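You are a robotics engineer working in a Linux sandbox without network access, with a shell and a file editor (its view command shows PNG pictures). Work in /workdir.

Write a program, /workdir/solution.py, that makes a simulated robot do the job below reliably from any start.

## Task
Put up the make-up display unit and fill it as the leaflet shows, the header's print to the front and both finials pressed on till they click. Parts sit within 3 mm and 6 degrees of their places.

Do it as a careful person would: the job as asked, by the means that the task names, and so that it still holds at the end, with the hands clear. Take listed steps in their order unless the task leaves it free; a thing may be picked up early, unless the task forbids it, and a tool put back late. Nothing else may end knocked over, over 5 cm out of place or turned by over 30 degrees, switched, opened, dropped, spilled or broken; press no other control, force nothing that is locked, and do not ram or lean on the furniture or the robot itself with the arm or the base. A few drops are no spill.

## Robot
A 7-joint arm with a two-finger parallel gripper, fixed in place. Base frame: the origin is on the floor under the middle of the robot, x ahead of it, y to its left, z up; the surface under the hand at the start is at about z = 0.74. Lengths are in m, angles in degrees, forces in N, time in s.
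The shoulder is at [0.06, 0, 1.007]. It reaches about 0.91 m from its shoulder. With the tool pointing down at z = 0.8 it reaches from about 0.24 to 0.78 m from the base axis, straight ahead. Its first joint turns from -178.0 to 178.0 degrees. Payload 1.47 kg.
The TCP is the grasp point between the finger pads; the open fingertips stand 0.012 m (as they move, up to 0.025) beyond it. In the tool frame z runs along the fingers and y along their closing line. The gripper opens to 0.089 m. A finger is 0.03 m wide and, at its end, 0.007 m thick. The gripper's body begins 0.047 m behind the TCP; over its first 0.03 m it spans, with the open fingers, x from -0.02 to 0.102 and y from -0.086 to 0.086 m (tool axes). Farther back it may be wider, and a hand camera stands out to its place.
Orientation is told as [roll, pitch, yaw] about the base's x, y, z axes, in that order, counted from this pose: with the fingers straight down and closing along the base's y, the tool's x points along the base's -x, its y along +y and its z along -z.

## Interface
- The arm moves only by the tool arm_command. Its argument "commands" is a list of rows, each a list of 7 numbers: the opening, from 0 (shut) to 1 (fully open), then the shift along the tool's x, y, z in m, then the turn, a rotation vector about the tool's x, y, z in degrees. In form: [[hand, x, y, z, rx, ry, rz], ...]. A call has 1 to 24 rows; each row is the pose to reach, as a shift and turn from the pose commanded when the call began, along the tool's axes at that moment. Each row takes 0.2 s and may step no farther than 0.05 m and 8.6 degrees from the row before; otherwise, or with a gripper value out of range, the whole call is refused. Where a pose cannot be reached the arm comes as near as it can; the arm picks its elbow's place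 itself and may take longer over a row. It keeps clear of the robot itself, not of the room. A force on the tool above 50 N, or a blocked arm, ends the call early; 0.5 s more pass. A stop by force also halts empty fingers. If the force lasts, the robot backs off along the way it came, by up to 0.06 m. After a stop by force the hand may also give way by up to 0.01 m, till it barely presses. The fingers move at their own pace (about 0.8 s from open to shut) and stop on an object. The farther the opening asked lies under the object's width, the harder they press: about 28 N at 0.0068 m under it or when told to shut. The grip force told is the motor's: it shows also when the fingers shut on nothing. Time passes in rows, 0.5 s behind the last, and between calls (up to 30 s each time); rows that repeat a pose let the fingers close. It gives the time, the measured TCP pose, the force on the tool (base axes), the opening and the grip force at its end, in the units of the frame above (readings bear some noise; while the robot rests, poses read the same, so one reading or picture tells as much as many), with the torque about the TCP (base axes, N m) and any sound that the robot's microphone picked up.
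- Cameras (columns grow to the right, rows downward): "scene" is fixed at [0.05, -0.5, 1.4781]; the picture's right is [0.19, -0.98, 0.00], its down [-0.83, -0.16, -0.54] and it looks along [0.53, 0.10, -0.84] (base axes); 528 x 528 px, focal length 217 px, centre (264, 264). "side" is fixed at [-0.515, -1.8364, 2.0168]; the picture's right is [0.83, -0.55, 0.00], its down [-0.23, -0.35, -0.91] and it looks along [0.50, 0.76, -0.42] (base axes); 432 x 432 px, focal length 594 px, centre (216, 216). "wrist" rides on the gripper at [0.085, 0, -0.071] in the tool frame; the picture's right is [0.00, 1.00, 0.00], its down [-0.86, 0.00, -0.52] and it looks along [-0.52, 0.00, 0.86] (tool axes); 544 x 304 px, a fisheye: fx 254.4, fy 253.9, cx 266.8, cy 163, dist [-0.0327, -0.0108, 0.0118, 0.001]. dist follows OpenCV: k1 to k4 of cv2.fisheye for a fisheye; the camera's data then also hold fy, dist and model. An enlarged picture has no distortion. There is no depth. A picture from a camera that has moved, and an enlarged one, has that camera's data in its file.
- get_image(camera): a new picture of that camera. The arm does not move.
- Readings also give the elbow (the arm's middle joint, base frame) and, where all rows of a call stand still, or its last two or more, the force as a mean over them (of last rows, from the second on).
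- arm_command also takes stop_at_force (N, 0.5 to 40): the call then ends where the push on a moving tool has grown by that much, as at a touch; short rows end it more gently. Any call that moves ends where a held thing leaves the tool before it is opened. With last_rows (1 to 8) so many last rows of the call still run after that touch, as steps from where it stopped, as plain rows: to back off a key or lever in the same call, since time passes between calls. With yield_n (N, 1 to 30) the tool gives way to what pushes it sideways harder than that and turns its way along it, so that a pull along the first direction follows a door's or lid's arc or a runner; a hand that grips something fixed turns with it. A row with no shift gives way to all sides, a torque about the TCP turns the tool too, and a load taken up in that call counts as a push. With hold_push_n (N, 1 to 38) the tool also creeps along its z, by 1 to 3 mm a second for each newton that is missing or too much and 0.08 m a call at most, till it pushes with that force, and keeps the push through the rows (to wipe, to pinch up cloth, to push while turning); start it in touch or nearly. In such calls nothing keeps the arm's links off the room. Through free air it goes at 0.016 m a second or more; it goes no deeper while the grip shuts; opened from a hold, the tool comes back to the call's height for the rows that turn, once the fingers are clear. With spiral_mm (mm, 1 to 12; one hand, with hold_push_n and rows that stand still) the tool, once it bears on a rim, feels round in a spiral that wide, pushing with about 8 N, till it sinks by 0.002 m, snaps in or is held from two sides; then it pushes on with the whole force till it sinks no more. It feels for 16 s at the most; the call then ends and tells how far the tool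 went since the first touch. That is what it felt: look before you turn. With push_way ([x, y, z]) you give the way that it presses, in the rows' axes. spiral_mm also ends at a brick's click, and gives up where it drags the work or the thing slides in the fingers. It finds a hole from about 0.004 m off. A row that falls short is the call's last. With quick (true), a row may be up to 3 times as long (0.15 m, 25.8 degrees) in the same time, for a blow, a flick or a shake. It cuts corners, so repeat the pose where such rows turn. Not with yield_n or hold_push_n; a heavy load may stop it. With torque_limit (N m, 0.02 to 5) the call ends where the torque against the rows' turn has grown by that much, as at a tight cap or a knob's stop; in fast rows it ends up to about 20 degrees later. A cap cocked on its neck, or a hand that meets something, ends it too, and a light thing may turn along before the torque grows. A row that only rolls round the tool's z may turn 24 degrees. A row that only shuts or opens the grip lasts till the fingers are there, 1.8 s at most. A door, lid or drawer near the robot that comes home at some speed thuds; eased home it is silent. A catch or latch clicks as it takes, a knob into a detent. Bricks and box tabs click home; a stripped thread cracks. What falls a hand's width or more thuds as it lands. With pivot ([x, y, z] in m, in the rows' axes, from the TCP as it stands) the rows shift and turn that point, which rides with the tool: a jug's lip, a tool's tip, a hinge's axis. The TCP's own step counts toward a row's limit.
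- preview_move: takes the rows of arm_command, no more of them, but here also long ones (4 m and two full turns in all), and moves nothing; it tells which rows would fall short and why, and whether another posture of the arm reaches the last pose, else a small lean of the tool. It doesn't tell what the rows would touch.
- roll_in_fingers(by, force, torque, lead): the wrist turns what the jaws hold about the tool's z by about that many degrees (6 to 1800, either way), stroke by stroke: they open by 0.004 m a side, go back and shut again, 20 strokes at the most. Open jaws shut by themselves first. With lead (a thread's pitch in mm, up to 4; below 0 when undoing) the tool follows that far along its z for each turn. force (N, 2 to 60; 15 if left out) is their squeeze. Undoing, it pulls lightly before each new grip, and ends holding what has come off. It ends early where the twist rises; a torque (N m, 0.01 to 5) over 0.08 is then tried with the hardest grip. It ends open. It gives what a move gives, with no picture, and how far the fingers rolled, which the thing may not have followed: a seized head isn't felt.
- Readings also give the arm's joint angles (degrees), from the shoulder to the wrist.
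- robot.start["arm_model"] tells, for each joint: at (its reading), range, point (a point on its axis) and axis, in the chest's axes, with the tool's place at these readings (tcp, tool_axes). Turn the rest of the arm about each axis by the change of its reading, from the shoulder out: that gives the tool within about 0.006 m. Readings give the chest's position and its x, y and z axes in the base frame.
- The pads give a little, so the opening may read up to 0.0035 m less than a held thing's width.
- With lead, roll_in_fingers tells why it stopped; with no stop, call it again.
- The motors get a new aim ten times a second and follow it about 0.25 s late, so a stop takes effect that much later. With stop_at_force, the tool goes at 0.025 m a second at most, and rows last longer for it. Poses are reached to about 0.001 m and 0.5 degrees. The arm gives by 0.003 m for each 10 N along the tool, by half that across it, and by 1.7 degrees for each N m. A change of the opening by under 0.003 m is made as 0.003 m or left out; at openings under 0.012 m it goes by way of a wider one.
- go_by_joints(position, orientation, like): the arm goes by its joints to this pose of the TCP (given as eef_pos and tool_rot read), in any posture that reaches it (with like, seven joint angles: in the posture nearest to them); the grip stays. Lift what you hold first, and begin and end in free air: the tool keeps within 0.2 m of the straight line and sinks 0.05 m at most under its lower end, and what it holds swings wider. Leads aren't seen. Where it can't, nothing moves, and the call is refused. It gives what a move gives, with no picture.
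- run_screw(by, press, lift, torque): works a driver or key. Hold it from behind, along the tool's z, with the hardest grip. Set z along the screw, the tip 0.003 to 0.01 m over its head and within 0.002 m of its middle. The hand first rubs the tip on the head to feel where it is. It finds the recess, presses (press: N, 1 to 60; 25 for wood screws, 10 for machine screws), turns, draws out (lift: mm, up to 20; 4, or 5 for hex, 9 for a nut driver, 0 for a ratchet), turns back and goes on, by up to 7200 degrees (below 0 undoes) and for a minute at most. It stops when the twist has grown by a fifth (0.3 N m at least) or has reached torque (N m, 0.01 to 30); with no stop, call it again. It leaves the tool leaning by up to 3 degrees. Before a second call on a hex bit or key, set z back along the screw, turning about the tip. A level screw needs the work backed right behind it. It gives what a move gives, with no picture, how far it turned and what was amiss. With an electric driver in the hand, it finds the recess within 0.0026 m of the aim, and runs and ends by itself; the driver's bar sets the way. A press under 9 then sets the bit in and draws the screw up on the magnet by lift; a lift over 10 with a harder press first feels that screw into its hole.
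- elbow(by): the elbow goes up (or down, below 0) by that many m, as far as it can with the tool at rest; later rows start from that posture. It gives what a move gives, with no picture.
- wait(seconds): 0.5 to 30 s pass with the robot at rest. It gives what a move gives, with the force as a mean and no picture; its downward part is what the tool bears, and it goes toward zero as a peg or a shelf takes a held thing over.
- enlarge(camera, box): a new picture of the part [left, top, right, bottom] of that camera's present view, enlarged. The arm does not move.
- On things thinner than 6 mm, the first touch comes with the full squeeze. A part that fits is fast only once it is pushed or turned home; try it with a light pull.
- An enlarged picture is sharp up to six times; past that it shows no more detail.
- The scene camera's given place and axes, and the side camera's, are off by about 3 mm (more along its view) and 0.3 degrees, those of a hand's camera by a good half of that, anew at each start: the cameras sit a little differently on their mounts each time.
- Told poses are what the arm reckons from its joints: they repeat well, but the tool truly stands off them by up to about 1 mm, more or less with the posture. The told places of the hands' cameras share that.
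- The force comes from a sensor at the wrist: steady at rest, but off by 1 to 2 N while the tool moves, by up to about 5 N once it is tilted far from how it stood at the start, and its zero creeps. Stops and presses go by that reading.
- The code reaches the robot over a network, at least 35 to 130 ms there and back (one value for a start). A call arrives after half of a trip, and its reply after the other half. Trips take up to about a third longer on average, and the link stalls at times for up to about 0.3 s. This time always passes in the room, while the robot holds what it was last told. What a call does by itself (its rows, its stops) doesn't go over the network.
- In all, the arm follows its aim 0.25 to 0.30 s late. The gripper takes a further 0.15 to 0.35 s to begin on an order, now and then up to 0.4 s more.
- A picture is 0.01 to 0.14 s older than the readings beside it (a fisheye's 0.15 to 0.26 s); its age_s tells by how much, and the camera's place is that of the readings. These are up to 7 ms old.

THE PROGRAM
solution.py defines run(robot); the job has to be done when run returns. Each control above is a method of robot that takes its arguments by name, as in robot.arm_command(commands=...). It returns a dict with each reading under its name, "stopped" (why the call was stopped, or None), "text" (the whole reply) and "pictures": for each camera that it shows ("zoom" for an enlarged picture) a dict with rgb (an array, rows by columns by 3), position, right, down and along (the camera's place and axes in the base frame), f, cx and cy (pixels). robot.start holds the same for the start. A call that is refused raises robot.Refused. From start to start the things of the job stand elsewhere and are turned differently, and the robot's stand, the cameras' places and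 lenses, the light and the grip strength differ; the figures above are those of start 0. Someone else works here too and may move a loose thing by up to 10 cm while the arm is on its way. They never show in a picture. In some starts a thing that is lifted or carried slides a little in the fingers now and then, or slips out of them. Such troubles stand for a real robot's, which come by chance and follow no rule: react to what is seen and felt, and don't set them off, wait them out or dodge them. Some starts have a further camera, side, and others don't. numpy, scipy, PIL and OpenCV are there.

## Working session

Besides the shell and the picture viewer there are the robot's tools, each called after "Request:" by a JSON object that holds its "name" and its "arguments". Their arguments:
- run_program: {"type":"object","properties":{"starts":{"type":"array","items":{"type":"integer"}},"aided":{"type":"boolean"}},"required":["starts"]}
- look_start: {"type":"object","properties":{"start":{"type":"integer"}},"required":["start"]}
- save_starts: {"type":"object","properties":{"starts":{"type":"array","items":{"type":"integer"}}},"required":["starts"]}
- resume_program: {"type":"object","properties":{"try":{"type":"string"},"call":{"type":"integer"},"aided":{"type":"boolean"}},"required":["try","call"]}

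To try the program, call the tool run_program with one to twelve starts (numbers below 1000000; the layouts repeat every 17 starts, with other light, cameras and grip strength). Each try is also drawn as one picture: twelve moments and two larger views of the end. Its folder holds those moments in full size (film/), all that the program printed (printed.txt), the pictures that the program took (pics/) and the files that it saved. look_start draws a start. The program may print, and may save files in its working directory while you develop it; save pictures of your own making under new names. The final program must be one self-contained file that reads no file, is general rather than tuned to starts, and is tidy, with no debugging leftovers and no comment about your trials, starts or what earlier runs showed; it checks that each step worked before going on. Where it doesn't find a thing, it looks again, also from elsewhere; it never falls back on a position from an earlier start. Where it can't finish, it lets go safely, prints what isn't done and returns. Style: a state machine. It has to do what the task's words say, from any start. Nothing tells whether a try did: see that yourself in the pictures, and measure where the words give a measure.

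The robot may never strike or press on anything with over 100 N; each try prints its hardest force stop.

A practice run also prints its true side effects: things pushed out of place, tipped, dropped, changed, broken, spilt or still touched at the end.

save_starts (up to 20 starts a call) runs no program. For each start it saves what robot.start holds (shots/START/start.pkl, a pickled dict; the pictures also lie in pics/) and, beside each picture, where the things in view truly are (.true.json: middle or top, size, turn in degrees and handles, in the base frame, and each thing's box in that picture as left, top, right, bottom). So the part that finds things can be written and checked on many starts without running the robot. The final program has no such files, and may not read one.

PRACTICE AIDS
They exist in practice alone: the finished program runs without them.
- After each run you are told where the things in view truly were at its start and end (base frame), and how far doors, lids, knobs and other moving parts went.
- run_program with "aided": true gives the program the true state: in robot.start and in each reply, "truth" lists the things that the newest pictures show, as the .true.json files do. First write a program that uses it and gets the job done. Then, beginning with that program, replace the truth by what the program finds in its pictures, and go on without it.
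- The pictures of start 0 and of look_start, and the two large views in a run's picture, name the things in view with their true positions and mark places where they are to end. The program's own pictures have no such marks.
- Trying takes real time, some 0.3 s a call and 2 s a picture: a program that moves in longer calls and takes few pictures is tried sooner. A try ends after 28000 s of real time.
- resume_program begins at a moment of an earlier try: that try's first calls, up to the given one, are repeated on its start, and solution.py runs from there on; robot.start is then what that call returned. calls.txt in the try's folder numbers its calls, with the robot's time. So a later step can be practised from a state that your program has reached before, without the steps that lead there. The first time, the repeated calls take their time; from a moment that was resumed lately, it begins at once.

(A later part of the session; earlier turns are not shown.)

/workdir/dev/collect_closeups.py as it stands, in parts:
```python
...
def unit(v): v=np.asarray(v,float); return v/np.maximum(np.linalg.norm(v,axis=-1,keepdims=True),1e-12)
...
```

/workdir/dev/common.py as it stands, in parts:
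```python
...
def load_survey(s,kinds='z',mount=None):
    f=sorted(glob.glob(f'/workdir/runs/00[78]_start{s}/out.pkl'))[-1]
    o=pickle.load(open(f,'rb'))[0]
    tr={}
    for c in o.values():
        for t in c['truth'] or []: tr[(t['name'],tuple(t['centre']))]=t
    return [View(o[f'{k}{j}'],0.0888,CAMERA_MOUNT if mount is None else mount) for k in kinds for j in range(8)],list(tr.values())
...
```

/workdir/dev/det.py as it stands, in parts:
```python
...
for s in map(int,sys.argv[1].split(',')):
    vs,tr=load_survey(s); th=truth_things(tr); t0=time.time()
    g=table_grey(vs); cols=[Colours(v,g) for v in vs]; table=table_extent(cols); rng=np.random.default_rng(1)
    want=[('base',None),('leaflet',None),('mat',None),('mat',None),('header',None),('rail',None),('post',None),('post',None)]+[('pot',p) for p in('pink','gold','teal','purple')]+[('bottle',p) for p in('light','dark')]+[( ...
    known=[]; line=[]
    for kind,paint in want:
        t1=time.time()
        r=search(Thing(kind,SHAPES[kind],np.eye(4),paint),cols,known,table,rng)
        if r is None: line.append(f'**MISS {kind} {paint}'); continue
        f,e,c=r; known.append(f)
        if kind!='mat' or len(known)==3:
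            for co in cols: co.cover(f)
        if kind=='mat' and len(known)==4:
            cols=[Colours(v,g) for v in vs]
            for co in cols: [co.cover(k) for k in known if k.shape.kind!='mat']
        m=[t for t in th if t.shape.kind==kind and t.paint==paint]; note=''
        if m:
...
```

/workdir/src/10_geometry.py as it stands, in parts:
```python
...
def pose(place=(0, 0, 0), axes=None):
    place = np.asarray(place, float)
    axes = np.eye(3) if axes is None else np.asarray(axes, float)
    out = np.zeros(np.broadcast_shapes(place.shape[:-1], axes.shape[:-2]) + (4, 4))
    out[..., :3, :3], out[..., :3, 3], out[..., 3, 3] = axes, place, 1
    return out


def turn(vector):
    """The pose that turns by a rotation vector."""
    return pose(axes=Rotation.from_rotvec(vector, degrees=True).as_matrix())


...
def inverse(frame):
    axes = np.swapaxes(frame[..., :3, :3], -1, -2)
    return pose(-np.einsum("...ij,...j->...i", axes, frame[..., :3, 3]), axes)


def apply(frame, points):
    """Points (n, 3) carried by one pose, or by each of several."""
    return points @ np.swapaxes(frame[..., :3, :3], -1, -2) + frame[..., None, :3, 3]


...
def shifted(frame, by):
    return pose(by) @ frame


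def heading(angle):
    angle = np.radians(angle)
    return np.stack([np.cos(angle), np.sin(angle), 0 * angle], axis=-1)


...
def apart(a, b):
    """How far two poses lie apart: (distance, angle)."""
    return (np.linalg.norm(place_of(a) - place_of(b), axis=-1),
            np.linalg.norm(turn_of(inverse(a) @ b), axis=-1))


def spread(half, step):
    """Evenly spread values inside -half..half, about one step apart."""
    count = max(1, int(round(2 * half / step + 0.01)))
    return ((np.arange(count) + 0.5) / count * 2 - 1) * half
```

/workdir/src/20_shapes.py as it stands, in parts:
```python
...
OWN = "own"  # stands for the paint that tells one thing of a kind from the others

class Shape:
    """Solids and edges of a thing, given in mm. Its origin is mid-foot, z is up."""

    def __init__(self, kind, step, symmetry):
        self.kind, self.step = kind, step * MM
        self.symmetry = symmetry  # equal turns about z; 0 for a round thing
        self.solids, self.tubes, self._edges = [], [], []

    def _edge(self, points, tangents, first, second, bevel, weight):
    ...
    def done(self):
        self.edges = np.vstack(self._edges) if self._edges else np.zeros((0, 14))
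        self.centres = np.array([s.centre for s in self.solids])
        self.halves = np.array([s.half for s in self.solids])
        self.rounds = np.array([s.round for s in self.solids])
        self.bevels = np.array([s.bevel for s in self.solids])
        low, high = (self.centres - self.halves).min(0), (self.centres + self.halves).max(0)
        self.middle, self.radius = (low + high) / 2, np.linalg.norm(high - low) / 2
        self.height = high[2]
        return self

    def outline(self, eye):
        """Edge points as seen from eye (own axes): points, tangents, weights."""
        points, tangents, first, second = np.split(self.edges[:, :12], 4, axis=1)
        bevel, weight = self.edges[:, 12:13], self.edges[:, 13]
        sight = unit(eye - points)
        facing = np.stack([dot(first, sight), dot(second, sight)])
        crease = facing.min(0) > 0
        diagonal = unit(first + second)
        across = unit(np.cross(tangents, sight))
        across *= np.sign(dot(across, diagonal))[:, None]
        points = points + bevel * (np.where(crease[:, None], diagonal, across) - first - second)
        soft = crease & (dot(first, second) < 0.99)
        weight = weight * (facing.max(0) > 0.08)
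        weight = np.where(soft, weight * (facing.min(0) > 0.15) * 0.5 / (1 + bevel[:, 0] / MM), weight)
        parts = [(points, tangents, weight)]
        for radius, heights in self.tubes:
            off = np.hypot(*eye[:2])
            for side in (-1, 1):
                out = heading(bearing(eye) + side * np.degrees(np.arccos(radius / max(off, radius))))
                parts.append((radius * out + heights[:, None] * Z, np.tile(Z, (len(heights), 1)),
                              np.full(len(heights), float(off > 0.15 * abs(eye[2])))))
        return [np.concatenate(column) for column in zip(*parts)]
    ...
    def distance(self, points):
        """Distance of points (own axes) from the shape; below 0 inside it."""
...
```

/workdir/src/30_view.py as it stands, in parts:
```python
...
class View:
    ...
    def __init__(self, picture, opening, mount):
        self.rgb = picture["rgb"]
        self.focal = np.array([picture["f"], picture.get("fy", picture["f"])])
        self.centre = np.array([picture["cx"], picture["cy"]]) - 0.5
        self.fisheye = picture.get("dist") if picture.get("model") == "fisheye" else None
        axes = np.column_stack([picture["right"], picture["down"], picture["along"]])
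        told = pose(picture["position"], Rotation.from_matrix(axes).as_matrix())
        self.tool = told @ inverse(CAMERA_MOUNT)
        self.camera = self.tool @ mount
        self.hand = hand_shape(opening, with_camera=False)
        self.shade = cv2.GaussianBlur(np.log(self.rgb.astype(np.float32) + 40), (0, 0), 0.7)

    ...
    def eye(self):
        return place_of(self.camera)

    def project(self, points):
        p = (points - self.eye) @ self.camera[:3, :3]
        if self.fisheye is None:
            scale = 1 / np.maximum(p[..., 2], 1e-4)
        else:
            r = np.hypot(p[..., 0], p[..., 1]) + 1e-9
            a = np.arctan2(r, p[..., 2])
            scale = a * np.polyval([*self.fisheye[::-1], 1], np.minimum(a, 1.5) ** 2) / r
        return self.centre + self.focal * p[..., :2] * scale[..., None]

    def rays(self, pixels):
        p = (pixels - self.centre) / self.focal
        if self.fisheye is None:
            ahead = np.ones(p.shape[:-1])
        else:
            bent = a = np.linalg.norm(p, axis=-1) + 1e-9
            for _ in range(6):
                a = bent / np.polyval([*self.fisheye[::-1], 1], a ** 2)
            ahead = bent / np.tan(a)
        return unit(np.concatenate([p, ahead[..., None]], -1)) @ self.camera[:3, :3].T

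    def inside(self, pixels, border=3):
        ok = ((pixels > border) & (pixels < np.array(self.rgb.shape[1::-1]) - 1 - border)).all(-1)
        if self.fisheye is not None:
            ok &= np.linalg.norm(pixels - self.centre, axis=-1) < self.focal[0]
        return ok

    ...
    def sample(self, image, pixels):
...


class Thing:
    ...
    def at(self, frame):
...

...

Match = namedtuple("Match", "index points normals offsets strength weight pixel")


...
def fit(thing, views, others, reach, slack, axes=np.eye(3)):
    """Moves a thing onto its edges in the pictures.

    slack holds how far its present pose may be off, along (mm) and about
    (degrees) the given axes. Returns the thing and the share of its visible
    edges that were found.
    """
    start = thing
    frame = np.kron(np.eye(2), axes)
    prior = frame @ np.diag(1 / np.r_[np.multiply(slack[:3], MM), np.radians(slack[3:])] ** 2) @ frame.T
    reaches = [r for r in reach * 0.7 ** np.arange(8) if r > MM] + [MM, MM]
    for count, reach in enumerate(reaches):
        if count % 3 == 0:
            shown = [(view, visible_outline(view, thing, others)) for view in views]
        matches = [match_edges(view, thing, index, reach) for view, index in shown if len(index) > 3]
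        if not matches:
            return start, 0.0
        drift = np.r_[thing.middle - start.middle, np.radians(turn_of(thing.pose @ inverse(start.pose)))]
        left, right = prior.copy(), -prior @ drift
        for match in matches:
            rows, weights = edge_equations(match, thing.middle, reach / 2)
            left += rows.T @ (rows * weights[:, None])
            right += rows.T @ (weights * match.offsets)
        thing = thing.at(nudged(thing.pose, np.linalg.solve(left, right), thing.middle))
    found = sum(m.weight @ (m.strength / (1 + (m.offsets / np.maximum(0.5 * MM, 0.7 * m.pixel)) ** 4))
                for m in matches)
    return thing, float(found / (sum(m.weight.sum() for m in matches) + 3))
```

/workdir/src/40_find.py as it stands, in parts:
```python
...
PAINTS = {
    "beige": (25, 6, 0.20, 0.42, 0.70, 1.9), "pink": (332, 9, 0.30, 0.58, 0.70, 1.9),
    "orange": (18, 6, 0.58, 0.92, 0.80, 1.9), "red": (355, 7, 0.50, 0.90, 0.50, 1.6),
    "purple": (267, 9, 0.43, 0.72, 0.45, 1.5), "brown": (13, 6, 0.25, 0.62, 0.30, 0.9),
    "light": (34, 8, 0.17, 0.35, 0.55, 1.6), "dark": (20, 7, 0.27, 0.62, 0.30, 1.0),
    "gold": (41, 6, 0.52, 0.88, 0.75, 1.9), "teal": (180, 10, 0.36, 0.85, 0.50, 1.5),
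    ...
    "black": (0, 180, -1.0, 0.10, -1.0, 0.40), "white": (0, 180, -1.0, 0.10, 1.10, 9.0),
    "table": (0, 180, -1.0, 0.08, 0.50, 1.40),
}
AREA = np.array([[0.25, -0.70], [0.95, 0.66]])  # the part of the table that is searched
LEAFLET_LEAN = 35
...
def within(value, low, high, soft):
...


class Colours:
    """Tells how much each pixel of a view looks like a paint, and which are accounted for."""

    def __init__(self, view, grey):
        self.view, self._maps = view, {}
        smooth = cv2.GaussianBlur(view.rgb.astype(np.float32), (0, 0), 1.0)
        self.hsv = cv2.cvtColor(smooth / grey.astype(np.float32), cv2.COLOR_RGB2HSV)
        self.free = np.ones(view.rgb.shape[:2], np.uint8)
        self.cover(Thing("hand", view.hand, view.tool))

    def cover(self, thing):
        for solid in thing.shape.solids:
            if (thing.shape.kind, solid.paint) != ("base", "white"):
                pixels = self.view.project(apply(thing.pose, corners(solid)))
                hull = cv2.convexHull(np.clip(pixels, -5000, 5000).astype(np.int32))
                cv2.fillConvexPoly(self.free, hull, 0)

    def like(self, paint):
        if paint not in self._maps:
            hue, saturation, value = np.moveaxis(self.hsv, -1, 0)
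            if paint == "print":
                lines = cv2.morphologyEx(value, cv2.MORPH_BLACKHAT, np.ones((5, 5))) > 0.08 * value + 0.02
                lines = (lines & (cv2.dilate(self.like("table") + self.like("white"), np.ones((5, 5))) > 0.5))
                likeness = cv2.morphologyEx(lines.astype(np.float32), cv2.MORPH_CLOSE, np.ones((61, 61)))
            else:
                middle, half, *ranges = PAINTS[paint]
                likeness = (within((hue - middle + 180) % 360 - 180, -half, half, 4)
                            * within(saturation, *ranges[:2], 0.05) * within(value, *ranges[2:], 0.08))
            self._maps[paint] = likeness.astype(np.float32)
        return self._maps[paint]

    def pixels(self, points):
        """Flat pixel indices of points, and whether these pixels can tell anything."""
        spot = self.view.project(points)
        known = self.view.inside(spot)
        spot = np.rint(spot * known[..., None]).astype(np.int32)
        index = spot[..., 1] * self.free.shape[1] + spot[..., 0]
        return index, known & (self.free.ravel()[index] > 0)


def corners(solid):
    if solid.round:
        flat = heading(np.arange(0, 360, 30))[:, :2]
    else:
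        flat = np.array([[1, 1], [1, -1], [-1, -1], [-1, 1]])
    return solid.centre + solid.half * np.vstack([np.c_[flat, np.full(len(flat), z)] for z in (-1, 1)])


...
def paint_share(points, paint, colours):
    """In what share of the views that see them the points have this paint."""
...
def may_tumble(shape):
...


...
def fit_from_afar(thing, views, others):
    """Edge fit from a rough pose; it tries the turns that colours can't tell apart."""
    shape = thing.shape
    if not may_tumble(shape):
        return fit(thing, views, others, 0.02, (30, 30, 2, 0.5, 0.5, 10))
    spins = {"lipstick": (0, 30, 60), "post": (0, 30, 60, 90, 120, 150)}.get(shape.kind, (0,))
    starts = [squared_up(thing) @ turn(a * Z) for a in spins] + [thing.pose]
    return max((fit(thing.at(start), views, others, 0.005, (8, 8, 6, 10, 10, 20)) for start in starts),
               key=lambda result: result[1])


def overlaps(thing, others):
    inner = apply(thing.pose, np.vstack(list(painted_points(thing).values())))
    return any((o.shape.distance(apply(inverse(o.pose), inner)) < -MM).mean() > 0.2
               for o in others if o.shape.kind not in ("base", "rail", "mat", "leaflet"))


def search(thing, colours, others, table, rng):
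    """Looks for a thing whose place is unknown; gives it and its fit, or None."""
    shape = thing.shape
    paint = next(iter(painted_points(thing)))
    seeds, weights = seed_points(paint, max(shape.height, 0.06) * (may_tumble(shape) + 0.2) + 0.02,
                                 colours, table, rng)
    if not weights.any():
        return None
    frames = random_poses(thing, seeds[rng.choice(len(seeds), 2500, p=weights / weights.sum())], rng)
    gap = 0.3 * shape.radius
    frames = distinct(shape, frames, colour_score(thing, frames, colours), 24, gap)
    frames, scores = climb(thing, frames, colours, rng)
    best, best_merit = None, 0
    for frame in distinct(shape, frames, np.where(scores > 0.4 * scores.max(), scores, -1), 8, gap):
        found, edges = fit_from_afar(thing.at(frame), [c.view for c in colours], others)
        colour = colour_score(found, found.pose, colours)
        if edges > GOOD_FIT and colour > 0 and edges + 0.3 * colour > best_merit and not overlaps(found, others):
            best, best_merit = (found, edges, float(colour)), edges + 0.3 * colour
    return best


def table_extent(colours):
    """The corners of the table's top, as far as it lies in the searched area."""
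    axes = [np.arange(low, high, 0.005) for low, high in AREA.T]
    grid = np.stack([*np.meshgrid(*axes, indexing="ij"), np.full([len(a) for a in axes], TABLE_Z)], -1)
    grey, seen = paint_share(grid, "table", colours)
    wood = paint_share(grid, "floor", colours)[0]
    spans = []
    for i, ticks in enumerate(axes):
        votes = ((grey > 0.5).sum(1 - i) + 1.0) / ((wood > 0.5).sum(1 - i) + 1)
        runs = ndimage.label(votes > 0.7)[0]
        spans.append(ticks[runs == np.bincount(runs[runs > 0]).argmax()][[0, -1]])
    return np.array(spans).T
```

View /workdir/v/a.png

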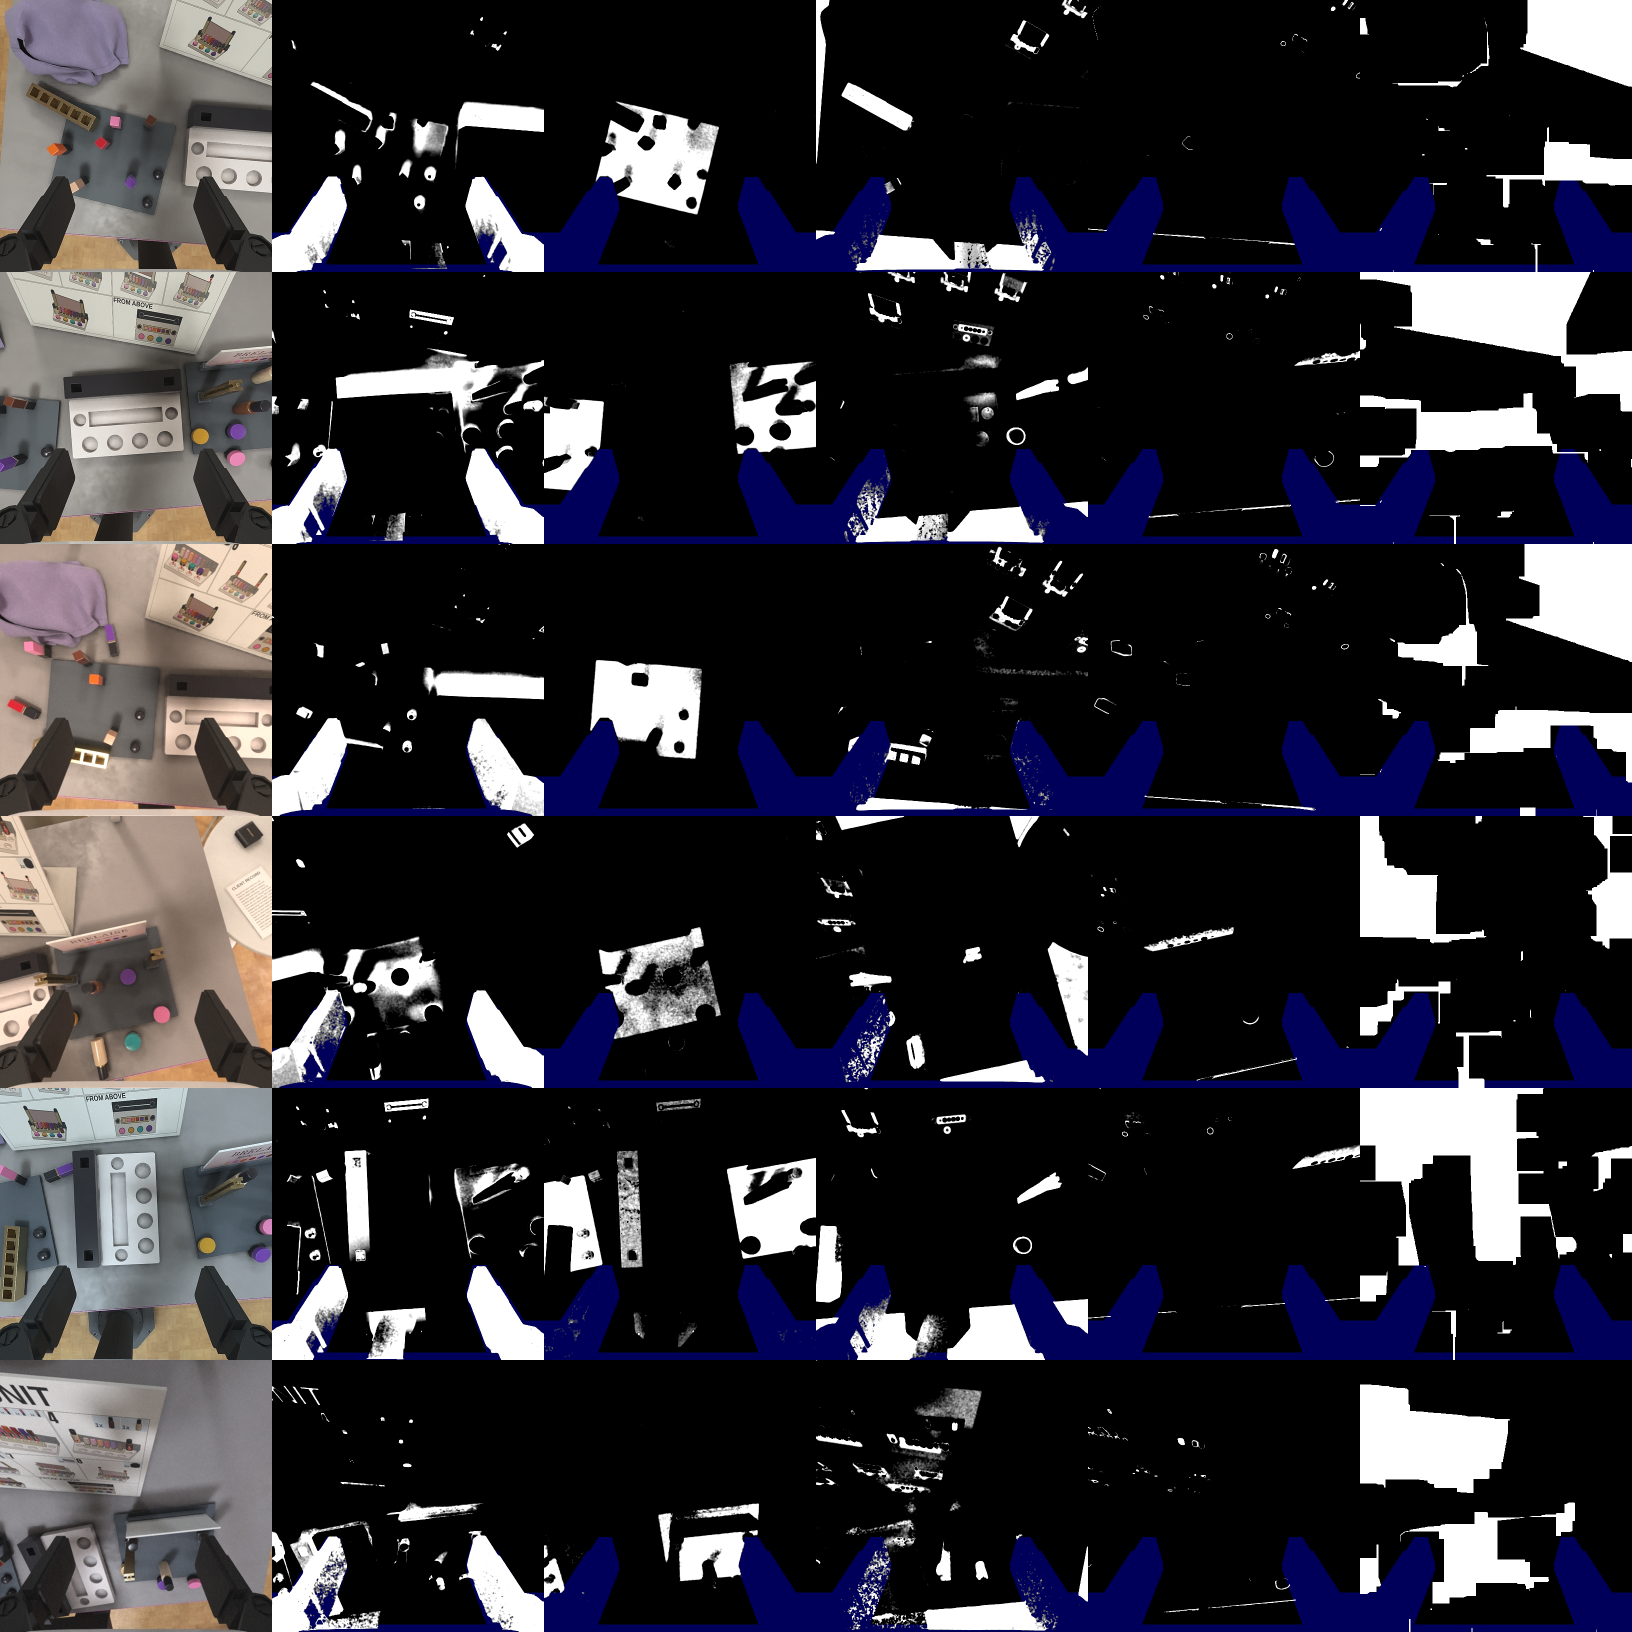

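```bash
cd /workdir && python3 - <<'EOF'
import re
p='src/40_find.py'; s=open(p).read()
s=s.replace('''    def cover(self, thing):
        for solid in thing.shape.solids:
            if (thing.shape.kind, solid.paint) != ("base", "white"):
''','''    def keep_to(self, table):
        """Leaves out the floor, which has the colour of brass."""
        rays = self.view.rays(np.moveaxis(np.indices(self.free.shape)[::-1], 0, -1).astype(float))
        spots = self.view.eye + rays * (TABLE_Z - self.view.eye[2]) / np.minimum(rays[..., 2:], -0.01)
        beyond = ((spots[..., :2] < table[0] + 0.008) | (spots[..., :2] > table[1] - 0.008)).any(-1)
        self.free[beyond & (cv2.dilate(self.like("floor") + self.like("black"), np.ones((5, 5))) > 0.3)] = 0

    def cover(self, thing):
        for solid in thing.shape.solids:
            if (thing.shape.kind, solid.paint) not in (("base", "white"), ("mat", "mat")):
''')
s=s[:s.index('def table_extent')]+'''def table_extent(colours):
    """The corners of the table's top, as far as it lies in the searched area."""
    axes = [np.arange(low, high, 0.005) for low, high in AREA.T]
    grid = np.stack([*np.meshgrid(*axes, indexing="ij"), np.full([len(a) for a in axes], TABLE_Z)], -1)
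    wood, seen = paint_share(grid, "floor", colours)
    spans, strip = [], abs(axes[1]) < 0.4
    for i, ticks in enumerate(axes):
        floor = np.compress(strip, wood > 0.4, 1 - i).sum(1 - i) / (np.compress(strip, seen > 0, 1 - i).sum(1 - i) + 1)
        runs = ndimage.label(floor < (0.15, 0.4)[i])[0]
        strip = runs == np.bincount(runs[runs > 0]).argmax()
        spans.append(ticks[strip][[0, -1]])
    return np.array(spans).T
'''
s=s.replace('''    if not may_tumble(shape):
        return fit(thing, views, others, 0.02, (30, 30, 2, 0.5, 0.5, 10))
''','''    if not may_tumble(shape):
        best = thing, 0
        for step in np.array([0 * X, X, -X, Y, -Y, 0 * X]) * 0.014:
            start = shifted(best[0].pose, best[0].pose[:3, :3] @ step * [1, 1, 0])
            best = max(best, fit(thing.at(start), views, others, 0.012, (30, 30, 1, 0.3, 0.3, 10)),
                       key=lambda result: result[1])
        return best
''')
open(p,'w').write(s)
p='dev/det.py'; s=open(p).read()
s=s.replace("rng=np.random.default_rng(1)","rng=np.random.default_rng(1); [c.keep_to(table) for c in cols]")
s=s.replace('''        if kind!='mat' or len(known)==3:
            for co in cols: co.cover(f)
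        if kind=='mat' and len(known)==4:
            cols=[Colours(v,g) for v in vs]
            for co in cols: [co.cover(k) for k in known if k.shape.kind!='mat']
''','''        for co in cols: co.cover(f)
''').replace("('header',None),","")
open(p,'w').write(s)
p='src/40_find.py'; s=open(p).read()
s=s.replace('''    return any((o.shape.distance(apply(inverse(o.pose), inner)) < -MM).mean() > 0.2
               for o in others if o.shape.kind not in ("base", "rail", "mat", "leaflet"))
''','''    return any((o.shape.distance(apply(inverse(o.pose), inner)) < -MM).mean() > 0.2 for o in others
               if o.shape.kind == thing.shape.kind or o.shape.kind not in ("base", "rail", "mat"))
''')
s=s.replace('''    if not weights.any():
        return None
''','''    for other in others:
        if other.shape.kind == shape.kind:
            weights *= other.shape.distance(apply(inverse(other.pose), seeds)) > 0.02
    if not weights.any():
        return None
''')
open(p,'w').write(s)
EOF
(python3 dev/det.py 0,1,2,3,4,5,6,7,8 > v/l1.txt & python3 dev/det.py 9,10,11,12,13,14,15,16 > v/l2.txt; wait; cat v/l1.txt v/l2.txt)
```

```text
0 27s [ 0.31 -0.7   0.95  0.48] **MISS leaflet None; mat 0.73/0.22; **MISS mat None; rail 0.72/0.76**BAD d2 tilt 175/5; lightbottle 0.42/0.43**BAD d7 tilt 4/0; **MISS lipstick orange; redlipstick 0.37/0.15**BAD d15 tilt 1/0; **MISS finial None; **MISS finial None
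1 26s [ 0.36 -0.7   0.95  0.53] **MISS leaflet None; mat 0.58/0.38; **MISS mat None; rail 0.45/0.54**BAD d53 tilt 6/5; post 0.50/0.61**BAD d563 tilt 91/0; post 0.60/0.42**BAD d9 tilt 180/0; goldpot 0.36/0.04**BAD d8 tilt 4/0; tealpot 0.55/0.34**BAD d5 tilt 27/21; **MISS pot purple; **MISS bottle light; **MISS finial None; finial 0.71/0.67 t177 z23
2 29s [ 0.31 -0.7   0.95  0.48] **MISS leaflet None; mat 0.60/0.49; mat 0.56/0.14; rail 0.58/0.56**BAD d11 tilt 175/6; post 0.58/0.64**BAD d17 tilt 0/0; pinkpot 0.70/0.25**BAD d3 tilt 9/0; finial 0.37/0.64 t101 z13; **MISS finial None
3 27s [ 0.4  -0.7   0.95  0.58] leaflet 0.54/0.52; mat 0.63/0.46; **MISS mat None; **MISS post None; **MISS post None; **MISS pot pink; tealpot 0.64/0.40**BAD d3 tilt 13/21; **MISS lipstick orange; **MISS finial None; **MISS finial None
4 28s [ 0.26 -0.66  0.95  0.53] **MISS leaflet None; **MISS mat None; **MISS mat None; post 0.61/0.42**BAD d1 tilt 180/0; post 0.45/0.39**BAD d4 tilt 179/0; **MISS pot purple; pinklipstick 0.42/0.44**BAD d4 tilt 5/0; orangelipstick 0.49/0.12**BAD d31 tilt 179/0; purplelipstick 0.39/0.29**BAD d669 tilt 92/90; brownlipstick 0.42/0.20; **MISS finial None; **MISS finial None
5 28s [ 0.31 -0.67  0.95  0.53] **MISS leaflet None; mat 0.65/0.41; mat 0.57/0.19; post 0.66/0.45**BAD d5 tilt 180/0; **MISS post None; **MISS lipstick orange; redlipstick 0.44/0.40**BAD d3 tilt 58/64; **MISS finial None; **MISS finial None
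6 28s [ 0.36 -0.7   0.95  0.48] **MISS leaflet None; mat 0.47/0.26; mat 0.73/0.46; post 0.69/0.50**BAD d4 tilt 180/0; redlipstick 0.75/0.03**BAD d3 tilt 180/0; purplelipstick 0.54/0.28**BAD d8 tilt 90/90; **MISS finial None; **MISS finial None
7 23s [ 0.35 -0.56  0.95  0.63] **MISS leaflet None; mat 0.44/0.31; mat 0.43/0.19; rail 0.51/0.52**BAD d9 tilt 1/0; post 0.56/0.40**BAD d11 tilt 1/0; **MISS pot purple; pinklipstick 0.50/0.10**BAD d8 tilt 90/90; **MISS lipstick red; **MISS lipstick purple; **MISS finial None; **MISS finial None
8 19s [ 0.41 -0.7   0.95  0.58] leaflet 0.52/0.37; mat 0.72/0.47; mat 0.48/0.25; **MISS rail None; post 0.38/0.70**BAD d294 tilt 90/0; post 0.50/0.57**BAD d16 tilt 0/0; pinkpot 0.66/0.32**BAD d1 tilt 4/0; **MISS pot gold; **MISS lipstick orange; **MISS finial None; **MISS finial None
9 25s [ 0.3  -0.57  0.95  0.63] **MISS leaflet None; mat 0.71/0.59; **MISS mat None; rail 0.48/0.46**BAD d19 tilt 1/0; post 0.56/0.53**BAD d1 tilt 180/0; post 0.57/0.44**BAD d509 tilt 26/0; **MISS pot teal; brownlipstick 0.42/0.27**BAD d5 tilt 9/0; **MISS finial None; **MISS finial None
10 26s [ 0.36 -0.61  0.95  0.58] **MISS leaflet None; **MISS mat None; **MISS mat None; rail 0.52/0.41**BAD d18 tilt 178/0; post 0.55/0.46**BAD d3 tilt 179/0; post 0.38/0.61**BAD d8 tilt 179/0; pinkpot 0.60/0.31**BAD d2 tilt 5/0; **MISS pot purple; darkbottle 0.44/0.53; **MISS finial None; **MISS finial None
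11 25s [ 0.26 -0.67  0.95  0.53] **MISS leaflet None; **MISS mat None; **MISS mat None; **MISS post None; lightbottle 0.49/0.11**BAD d647 tilt 96/90; purplelipstick 0.52/0.10**BAD d7 tilt 90/90; **MISS finial None; **MISS finial None
12 30s [ 0.26 -0.7   0.95  0.48] **MISS leaflet None; mat 0.58/0.12; **MISS mat None; rail 0.76/0.48**BAD d3 tilt 90/0; post 0.63/0.62**BAD d6 tilt 179/0; post 0.39/0.50**BAD d166 tilt 163/0; pinkpot 0.67/0.38**BAD d1 tilt 5/0; **MISS pot gold; **MISS pot purple; darkbottle 0.42/0.38; **MISS lipstick purple; brownlipstick 0.39/0.31**BAD d12 tilt 5/0; **MISS finial None; **MISS finial None
13 31s [ 0.26 -0.66  0.95  0.53] **MISS leaflet None; mat 0.59/0.23; mat 0.45/0.09; post 0.38/0.51**BAD d601 tilt 90/0; pinkpot 0.55/0.34**BAD d6 tilt 5/22; **MISS lipstick purple; **MISS finial None; **MISS finial None
14 28s [ 0.31 -0.7   0.95  0.48] **MISS leaflet None; mat 0.39/0.05; mat 0.51/0.28; post 0.60/0.45**BAD d3 tilt 180/0; **MISS pot gold; pinklipstick 0.38/0.27; purplelipstick 0.43/0.27; beigelipstick 0.41/0.44**BAD d8 tilt 87/90; **MISS finial None; **MISS finial None
15 26s [ 0.26 -0.62  0.95  0.58] **MISS leaflet None; mat 0.36/0.25; **MISS mat None; post 0.57/0.54**BAD d12 tilt 0/0; post 0.44/0.65**BAD d569 tilt 90/0; goldpot 0.55/0.02**BAD d4 tilt 6/0; **MISS pot purple; **MISS lipstick brown; **MISS finial None; **MISS finial None
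16 23s [ 0.31 -0.7   0.95  0.48] **MISS leaflet None; mat 0.60/0.39; **MISS mat None; post 0.70/0.50**BAD d2 tilt 180/0; post 0.60/0.21**BAD d11 tilt 180/0; purplepot 0.41/0.31**BAD d4 tilt 92/19; orangelipstick 0.46/0.12**BAD d9 tilt 91/90; **MISS lipstick red; brownlipstick 0.51/0.21**BAD d4 tilt 5/0; finial 0.58/0.66 t178 z20; **MISS finial None
```

```bash
cd /workdir && python3 - <<'EOF'
p='src/20_shapes.py'; s=open(p).read()
s=s.replace('''        self.height = high[2]
        return self
''','''        self.height = high[2]
        self.corners = np.vstack([corners(s) for s in self.solids])
        return self

    def skin(self, step):
        """Patches of the surface: their middles, normals (as long as their areas) and paints."""
        parts = []
        for s in self.solids:
            ticks = [spread(h, step) for h in s.half]
            for i in (2,) if s.round else range(3):
                for sign in (-1, 1):
                    grid = np.stack(np.meshgrid(*ticks[:i], sign * s.half[i], *ticks[i + 1:]), -1).reshape(-1, 3)
                    area = 4 * np.prod(s.half) / s.half[i] / len(grid)
                    grid = grid[np.hypot(*grid.T[:2]) < s.half[0]] if s.round else grid
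                    parts.append((s.centre + grid, np.tile(sign * area * np.eye(3)[i], (len(grid), 1)), s.paint))
            if s.round:
                out = heading(spread(180, min(np.degrees(step / s.half[0]), 45)))
                area = 4 * np.pi * s.half[0] * s.half[2] / len(out) / len(ticks[2])
                parts += [(s.centre + s.half[0] * out + z * Z, area * out, s.paint) for z in ticks[2]]
        points, normals = (np.vstack([p[i] for p in parts]) for i in (0, 1))
        paints = np.array([p[2] or "" for p in parts for _ in p[0]])
        bare = self.distance(points + unit(normals) * 0.3 * MM) > 0
        return points[bare], normals[bare], paints[bare]
''')
s=s.replace('''class Shape:''','''def corners(solid):
    flat = heading(np.arange(0, 360, 30))[:, :2] if solid.round else [[1, 1], [1, -1], [-1, -1], [-1, 1]]
    return solid.centre + solid.half * np.vstack([np.c_[flat, np.full(len(flat), z)] for z in (-1, 1)])


class Shape:''')
open(p,'w').write(s)

p='src/30_view.py'; s=open(p).read()
s=s.replace('''    found = sum(m.weight @ (m.strength / (1 + (m.offsets / np.maximum(0.5 * MM, 0.7 * m.pixel)) ** 4))
                for m in matches)
    return thing, float(found / (sum(m.weight.sum() for m in matches) + 3))''','''    found = sum(m.weight @ (m.strength / (1 + (m.offsets / np.maximum(0.5 * MM, 0.6 * m.pixel)) ** 4))
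                for m in matches)
    return Fit(thing, found / (sum(m.weight.sum() for m in matches) + 3), sum(m.weight.sum() for m in matches))''')
s=s.replace("            return start, 0.0\n","            return Fit(start, 0.0, 0.0)\n")
s=s.replace('''Match = namedtuple("Match", "index points normals offsets strength weight pixel")''','''Match = namedtuple("Match", "index points normals offsets strength weight pixel")
Fit = namedtuple("Fit", "thing share amount")  # the share of its visible edges found, and their amount''')
s=s.replace('''    (degrees) the given axes. Returns the thing and the share of its visible
    edges that were found.
''','''    (degrees) the given axes.
''')
s=s.replace('''        p = (points - self.eye) @ self.camera[:3, :3]
''','''        p = (points - self.eye.astype(points.dtype)) @ self.camera[:3, :3].astype(points.dtype)
''')
s=s.replace('''            scale = a * np.polyval([*self.fisheye[::-1], 1], np.minimum(a, 1.5) ** 2) / r
        return self.centre + self.focal * p[..., :2] * scale[..., None]''','''            scale = a * self._bend(np.minimum(a, 1.5) ** 2) / r
        return self.centre.astype(p.dtype) + self.focal.astype(p.dtype) * p[..., :2] * scale[..., None]

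    def _bend(self, square):
        k = self.fisheye
        return 1 + square * (k[0] + square * (k[1] + square * (k[2] + square * k[3])))''')
s=s.replace("a = bent / np.polyval([*self.fisheye[::-1], 1], a ** 2)","a = bent / self._bend(a ** 2)")
open(p,'w').write(s)

p='src/40_find.py'; s=open(p).read()
s=s[:s.index('class Colours')]+'''class Colours:
    """Tells how much each pixel of a view looks like a paint, and which are accounted for."""

    def __init__(self, view, grey):
        self.view, self._likeness, self._votes = view, {}, {}
        smooth = cv2.GaussianBlur(view.rgb.astype(np.float32), (0, 0), 0.6 if view.fisheye else 1.0)
        self.hsv = cv2.cvtColor(smooth / grey.astype(np.float32), cv2.COLOR_RGB2HSV)
        self.grid = np.moveaxis(np.indices(view.rgb.shape[:2], np.float32)[::-1], 0, -1)
        self.free = view.inside(self.grid).astype(np.float32)
        self.cover(Thing("hand", view.hand, view.tool))

    def keep_to(self, table):
        """Leaves out the floor, which has the colour of brass."""
        rays = self.view.rays(self.grid)
        spots = self.view.eye + rays * (TABLE_Z - self.view.eye[2]) / np.minimum(rays[..., 2:], -0.01)
        beyond = ((spots[..., :2] < table[0] + 0.008) | (spots[..., :2] > table[1] - 0.008)).any(-1)
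        self.free[beyond & (cv2.dilate(self.like("floor") + self.like("black"), np.ones((5, 5))) > 0.3)] = 0
        self._votes.clear()

    def cover(self, thing):
        """Leaves out what a known thing fills, unless other things may lie on it."""
        for solid in thing.shape.solids:
            if (thing.shape.kind, solid.paint) not in (("base", "white"), ("mat", "mat")):
                pixels = self.view.project(apply(thing.pose, corners(solid)))
                hull = cv2.convexHull(np.rint(np.clip(pixels, -5000, 5000)).astype(np.int32))
                cv2.fillConvexPoly(self.free, hull, 0)
        self._votes.clear()

    def like(self, paint):
        if paint not in self._likeness:
            hue, saturation, value = np.moveaxis(self.hsv, -1, 0)
            if paint == "print":
                lines = cv2.morphologyEx(value, cv2.MORPH_BLACKHAT, np.ones((5, 5))) > 0.08 * value + 0.02
                paper = cv2.dilate(self.like("table") + self.like("white"), np.ones((5, 5))) > 0.5
                gap = np.ones((int(self.view.focal[0] * 0.07) * 2 + 1,) * 2)
                likeness = cv2.morphologyEx(lines * paper * self.free, cv2.MORPH_CLOSE, gap)
            else:
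                middle, half, *ranges = PAINTS[paint]
                likeness = (within((hue - middle + 180) % 360 - 180, -half, half, 4)
                            * within(saturation, *ranges[:2], 0.05) * within(value, *ranges[2:], 0.08))
            self._likeness[paint] = likeness.astype(np.float16)
        return self._likeness[paint].astype(np.float32)

    def votes(self, paint):
        """For each pixel: 1 speaks for the paint, -1 against it. Glare and other parts say little."""
        if paint not in self._votes:
            like = self.like(paint)
            ground = np.maximum(self.like("table"), self.like("mat") * (paint != "mat"))
            against = np.maximum(ground, 0.35 * (1 - self.like("glare")))
            self._votes[paint] = self.free * (like * TELLING.get(paint, 1) - (1 - like) * against)
        return self._votes[paint]

    def read(self, image, points):
        return self.view.sample(image, self.view.project(points))


def colour_score(thing, frames, colours):
    """How well the pictures' colours bear out the thing at these poses.

    Gives the votes on the surface that the views would show, and how much
    that is, both counted in whole views of the thing.
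    """
    points, normals, paints = thing.shape.skin(max(7 * MM, thing.shape.radius / 5))
    normals = normals / (np.linalg.norm(normals, axis=1).sum() / 4)
    frames = frames.astype(np.float32)
    middles = apply(frames, thing.shape.middle[None])[..., 0, :]
    score, seen = np.zeros((2,) + middles.shape[:-1])
    for paint in set(paints) - {""}:
        world = apply(frames, points[paints == paint].astype(np.float32))
        for c in colours:
            sight = np.einsum("...i,...ij->...j", unit(c.view.eye - middles), frames[..., :3, :3])
            areas = np.maximum(sight @ normals[paints == paint].T, 0)
            pixels = c.view.project(world)
            score += dot(areas, c.view.sample(c.votes(thing.paint if paint == OWN else paint), pixels))
            seen += dot(areas, c.view.sample(c.free, pixels))
    return score, seen


def paint_share(points, paint, colours):
    """In what share of the views that see them the points have this paint, and in how many."""
    agree, count = 0, 0
    for c in colours:
        pixels = c.view.project(points.astype(np.float32))
        agree = agree + c.view.sample(c.like(paint) * c.free, pixels)
        count = count + c.view.sample(c.free, pixels)
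    return agree / np.maximum(count, 1), count


def seed_points(paint, top, colours, table, rng):
    """Points over the table that several views show in this paint, with weights."""
    heights = TABLE_Z + np.arange(0.006, top, 0.007)[:, None, None]
    found = []
    for c in colours:
        rays = c.view.rays(rng.permutation(c.grid[c.like(paint) * c.free > 0.6])[:800])
        points = c.view.eye + rays * (heights - c.view.eye[2]) / np.minimum(rays[:, 2:], -0.1)
        found.append(points.reshape(-1, 3))
    points = np.vstack(found)
    points = points[((points[:, :2] > table[0] - 0.02) & (points[:, :2] < table[1] + 0.02)).all(1)]
    if not len(points):
        return points, np.zeros(0)
    share, count = paint_share(points, paint, colours)
    return points, np.maximum(share * count / (count + 1.5) - 0.35, 0) ** 2


def lowest(shape, frames):
    return apply(frames, shape.corners)[..., 2].min(-1)


def may_tumble(shape):
    return shape.kind not in ("base", "mat", "leaflet")


def random_poses(thing, tilt, seeds, rng):
    """Poses that rest on the ground with this tilt and have the first solid at the seeds."""
    shape, count = thing.shape, len(seeds)
    spin = 90 * rng.integers(4, size=(count, 1)) * may_tumble(shape)
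    frames = turn(rng.uniform(0, 360, (count, 1)) * Z) @ turn(tilt * X) @ turn(spin * Z)
    anchor = shape.solids[0].centre + shape.solids[0].half * rng.uniform(-0.6, 0.6, (count, 3))
    place = seeds - np.einsum("nij,nj->ni", frames[:, :3, :3], anchor)
    place[:, 2] = TABLE_Z - lowest(shape, frames) + rng.integers(2, size=count) * MAT_TOP * MM * may_tumble(shape)
    return shifted(frames, place)


def distinct(shape, frames, scores, count):
    """The best poses, no two of which are about the same."""
    ends = apply(frames, shape.middle + np.array([Z, -Z, X * (shape.symmetry in (1, 2))]) * shape.radius)
    scores, picked = np.where(scores > 0.5 * scores.max(), scores, 0), []
    while len(picked) < count and scores.max() > 0:
        picked.append(scores.argmax())
        scores[np.linalg.norm(ends - ends[picked[-1]], axis=-1).max(-1) < 0.4 * shape.radius] = 0
    return frames[picked]


def climb(thing, frames, colours, rng, free):
    """Jiggles each pose toward better colours; only free ones may tip or leave the ground."""
    shape, tries = thing.shape, 20
    for size in 0.7 ** np.arange(7):
        steps = rng.normal(size=(len(frames), tries, 6)) * size * (rng.random((len(frames), tries, 6)) < 0.6)
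        steps[:, 0] = 0
        steps *= [0.15 * shape.radius] * 2 + [0.006] + [15 * free] * 2 + [15]
        middle = apply(frames, shape.middle[None])
        trials = (pose(middle + steps[..., :3]) @ turn(steps[..., 3:].reshape(-1, 3)).reshape(-1, tries, 4, 4)
                  @ pose(-middle) @ frames[:, None])
        rise = lowest(shape, trials) - TABLE_Z
        trials[..., 2, 3] += np.clip(rise, 0, 1 if free else MAT_TOP * MM * may_tumble(shape)) - rise
        scores = colour_score(thing, trials, colours)[0]
        frames = trials[np.arange(len(frames)), scores.argmax(1)]
    return frames, scores.max(1)


def edge_merit(result):
    return (result.share - 0.3) * result.amount


def fit_from_afar(thing, views, others):
    """Edge fit from a rough pose; it tries the turns that colours can't tell apart."""
    shape = thing.shape
    views = [v for v in views if v.inside(v.project(thing.middle), -shape.radius * 800)]
    if not may_tumble(shape):
        return max((fit(thing, views, others, reach, (30, 30, 1, 0.3, 0.3, 10)) for reach in (0.006, 0.015)),
                   key=edge_merit)
    spins = {"lipstick": (0, 30, 60), "post": (0, 30, 60, 90, 120, 150)}.get(shape.kind, (0,))
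    return max((fit(thing.at(thing.pose @ turn(a * Z)), views, others, 0.004, (6, 6, 4, 6, 6, 20))
                for a in spins), key=edge_merit)


def overlaps(thing, others):
    inner = apply(thing.pose, thing.shape.skin(thing.shape.radius / 4)[0])
    return any((o.shape.distance(apply(inverse(o.pose), inner)) < 0.5 * MM).mean() > 0.3 for o in others
               if o.shape.kind == thing.shape.kind or o.shape.kind not in ("base", "rail", "mat"))


def search(thing, colours, others, table, rng):
    """Looks for a thing whose place is unknown; gives its fit, or None."""
    shape = thing.shape
    paint = thing.paint or shape.solids[0].paint
    seeds, weights = seed_points(paint, shape.height + 0.05 * may_tumble(shape), colours, table, rng)
    for other in others:
        if other.shape.kind == shape.kind:
            weights *= other.shape.distance(apply(inverse(other.pose), seeds)) > 0.01
    if not weights.any():
        return None
    stances = STANCES if may_tumble(shape) else [(-LEAFLET_LEAN * (shape.kind == "leaflet"), 1)]
    rough = []
    for tilt, odds in stances:
        frames = random_poses(thing, tilt, seeds[rng.choice(len(seeds), 600, p=weights / weights.sum())], rng)
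        frames = distinct(shape, frames, colour_score(thing, frames, colours)[0], 6)
        if len(frames):
            frames, scores = climb(thing, frames, colours, rng, free=may_tumble(shape) and tilt % 90 > 0)
            for frame in distinct(shape, frames, scores, 3):
                rough.append((odds * colour_score(thing, frame, colours)[0], odds, frame))
    rough.sort(key=lambda entry: -entry[0])
    views = [c.view for c in colours if c.view.fisheye is None]
    best, best_merit = None, 0
    for score, odds, frame in rough[:6]:
        if score > 0.6 * rough[0][0]:
            result = fit_from_afar(thing.at(frame), views, others)
            score, seen = colour_score(thing, result.thing.pose, colours)
            merit = odds * max(score, 0) * edge_merit(result)
            if LOG: print('   ',thing.name,thing.paint,'odds',odds,'col %.2f/%.1f edge %.2f/%.0f'%(score,seen,result.share,result.amount),result.thing.middle.round(3),'tilt %.0f'%result.thing.tilt)
            if merit > best_merit and not overlaps(result.thing, others):
                best, best_merit = (result, score / seen), merit
    return best
LOG=False


'''+s[s.index('def table_extent'):]
s=s.replace('''"table": (0, 180, -1.0, 0.08, 0.50, 1.40),
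}''','''"table": (0, 180, -1.0, 0.08, 0.50, 1.40), "glare": (0, 180, -1.0, 0.25, 1.45, 9.0),
}
TELLING = {"black": 0.7}  # shadows look black too
STANCES = [(0, 1.0), (90, 0.9), (20, 0.8), (70, 0.8), (180, 0.6)]  # tilts to try, and their odds''')
s=s.replace('''    def read(self, image, points):
        return self.view.sample(image, self.view.project(points))

''','')
open(p,'w').write(s)
p='dev/det.py'; s=open(p).read()
s=s.replace("load_survey(s)","load_survey(s,'zw')").replace("f,e,c=r;","(f,e,_),c=r;").replace("        t1=time.time()\n","        LOG=kind in os.environ.get('LOG','')\n")
open(p,'w').write(s)
EOF
(python3 dev/det.py 0,1,2,3 > v/l1.txt & python3 dev/det.py 4,5,7,8 > v/l2.txt; wait; cat v/l1.txt v/l2.txt)
```

```text
Traceback (most recent call last):
  File "/workdir/dev/det.py", line 5, in <module>
    g=table_grey(vs); cols=[Colours(v,g) for v in vs]; table=table_extent(cols); rng=np.random.default_rng(1); [c.keep_to(table) for c in cols]
                            ~~~~~~~^^^^^
  File "/workdir/src/40_find.py", line 44, in __init__
    smooth = cv2.GaussianBlur(view.rgb.astype(np.float32), (0, 0), 0.6 if view.fisheye else 1.0)
                                                                          ^^^^^^^^^^^^
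ValueError: The truth value of an array with more than one element is ambiguous. Use a.any() or a.all()
Traceback (most recent call last):
  File "/workdir/dev/det.py", line 5, in <module>
    g=table_grey(vs); cols=[Colours(v,g) for v in vs]; table=table_extent(cols); rng=np.random.default_rng(1); [c.keep_to(table) for c in cols]
                            ~~~~~~~^^^^^
  File "/workdir/src/40_find.py", line 44, in __init__
    smooth = cv2.GaussianBlur(view.rgb.astype(np.float32), (0, 0), 0.6 if view.fisheye else 1.0)
                                                                          ^^^^^^^^^^^^
ValueError: The truth value of an array with more than one element is ambiguous. Use a.any() or a.all()
```

```bash
cd /workdir && sed -i 's/self.fisheye = picture.get("dist") if picture.get("model") == "fisheye" else None/self.fisheye = [float(k) for k in picture["dist"]] if picture.get("model") == "fisheye" else None/' src/30_view.py && export OMP_NUM_THREADS=1 OPENBLAS_NUM_THREADS=1 && (python3 dev/det.py 0,1,2,3 > v/l1.txt & python3 dev/det.py 4,5,7,8 > v/l2.txt; wait; cat v/l1.txt v/l2.txt)
```

```text
0 19s [ 0.31 -0.7   0.95  0.48] **MISS leaflet None; mat 0.70/0.58; mat 0.31/0.41; **MISS finial None; **MISS finial None
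1 19s [ 0.36 -0.7   0.95  0.53] leaflet 0.65/0.62; **MISS mat None; mat 0.34/0.64; rail 0.43/0.87; darkbottle 0.43/0.25; finial 0.45/0.40 t27 z8; **MISS finial None
2 18s [ 0.31 -0.7   0.95  0.48] **MISS leaflet None; mat 0.56/0.77; mat 0.50/0.43; post 0.58/0.73**BAD d7 tilt 1/0; finial 0.43/0.40 t10 z5; **MISS finial None
3 18s [ 0.4  -0.7   0.95  0.58] **MISS leaflet None; mat 0.58/0.69; mat 0.51/0.35; post 0.45/1.00**BAD d295 tilt 90/0; finial 0.59/0.50 t1 z5; finial 0.31/0.55 t5 z1
4 19s [ 0.26 -0.7   0.95  0.53] **MISS base None; **MISS leaflet None; mat 0.53/0.58; mat 0.43/0.21; darkbottle 0.43/0.22; **MISS finial None; **MISS finial None
5 19s [ 0.31 -0.7   0.95  0.53] **MISS leaflet None; mat 0.36/0.68; mat 0.52/0.43; post 0.47/0.41**BAD d6 tilt 1/0; darkbottle 0.42/0.19; **MISS finial None; **MISS finial None
7 19s [ 0.35 -0.57  0.95  0.63] **MISS leaflet None; **MISS mat None; **MISS mat None; rail 0.36/0.77**BAD d11 tilt 0/0; finial 0.40/0.38 t6 z4; **MISS finial None
8 18s [ 0.41 -0.7   0.95  0.58] leaflet 0.73/0.56; mat 0.41/0.65; mat 0.36/0.42; **MISS post None; post 0.43/0.98**BAD d289 tilt 90/0; darkbottle 0.44/0.38; **MISS finial None; **MISS finial None
```

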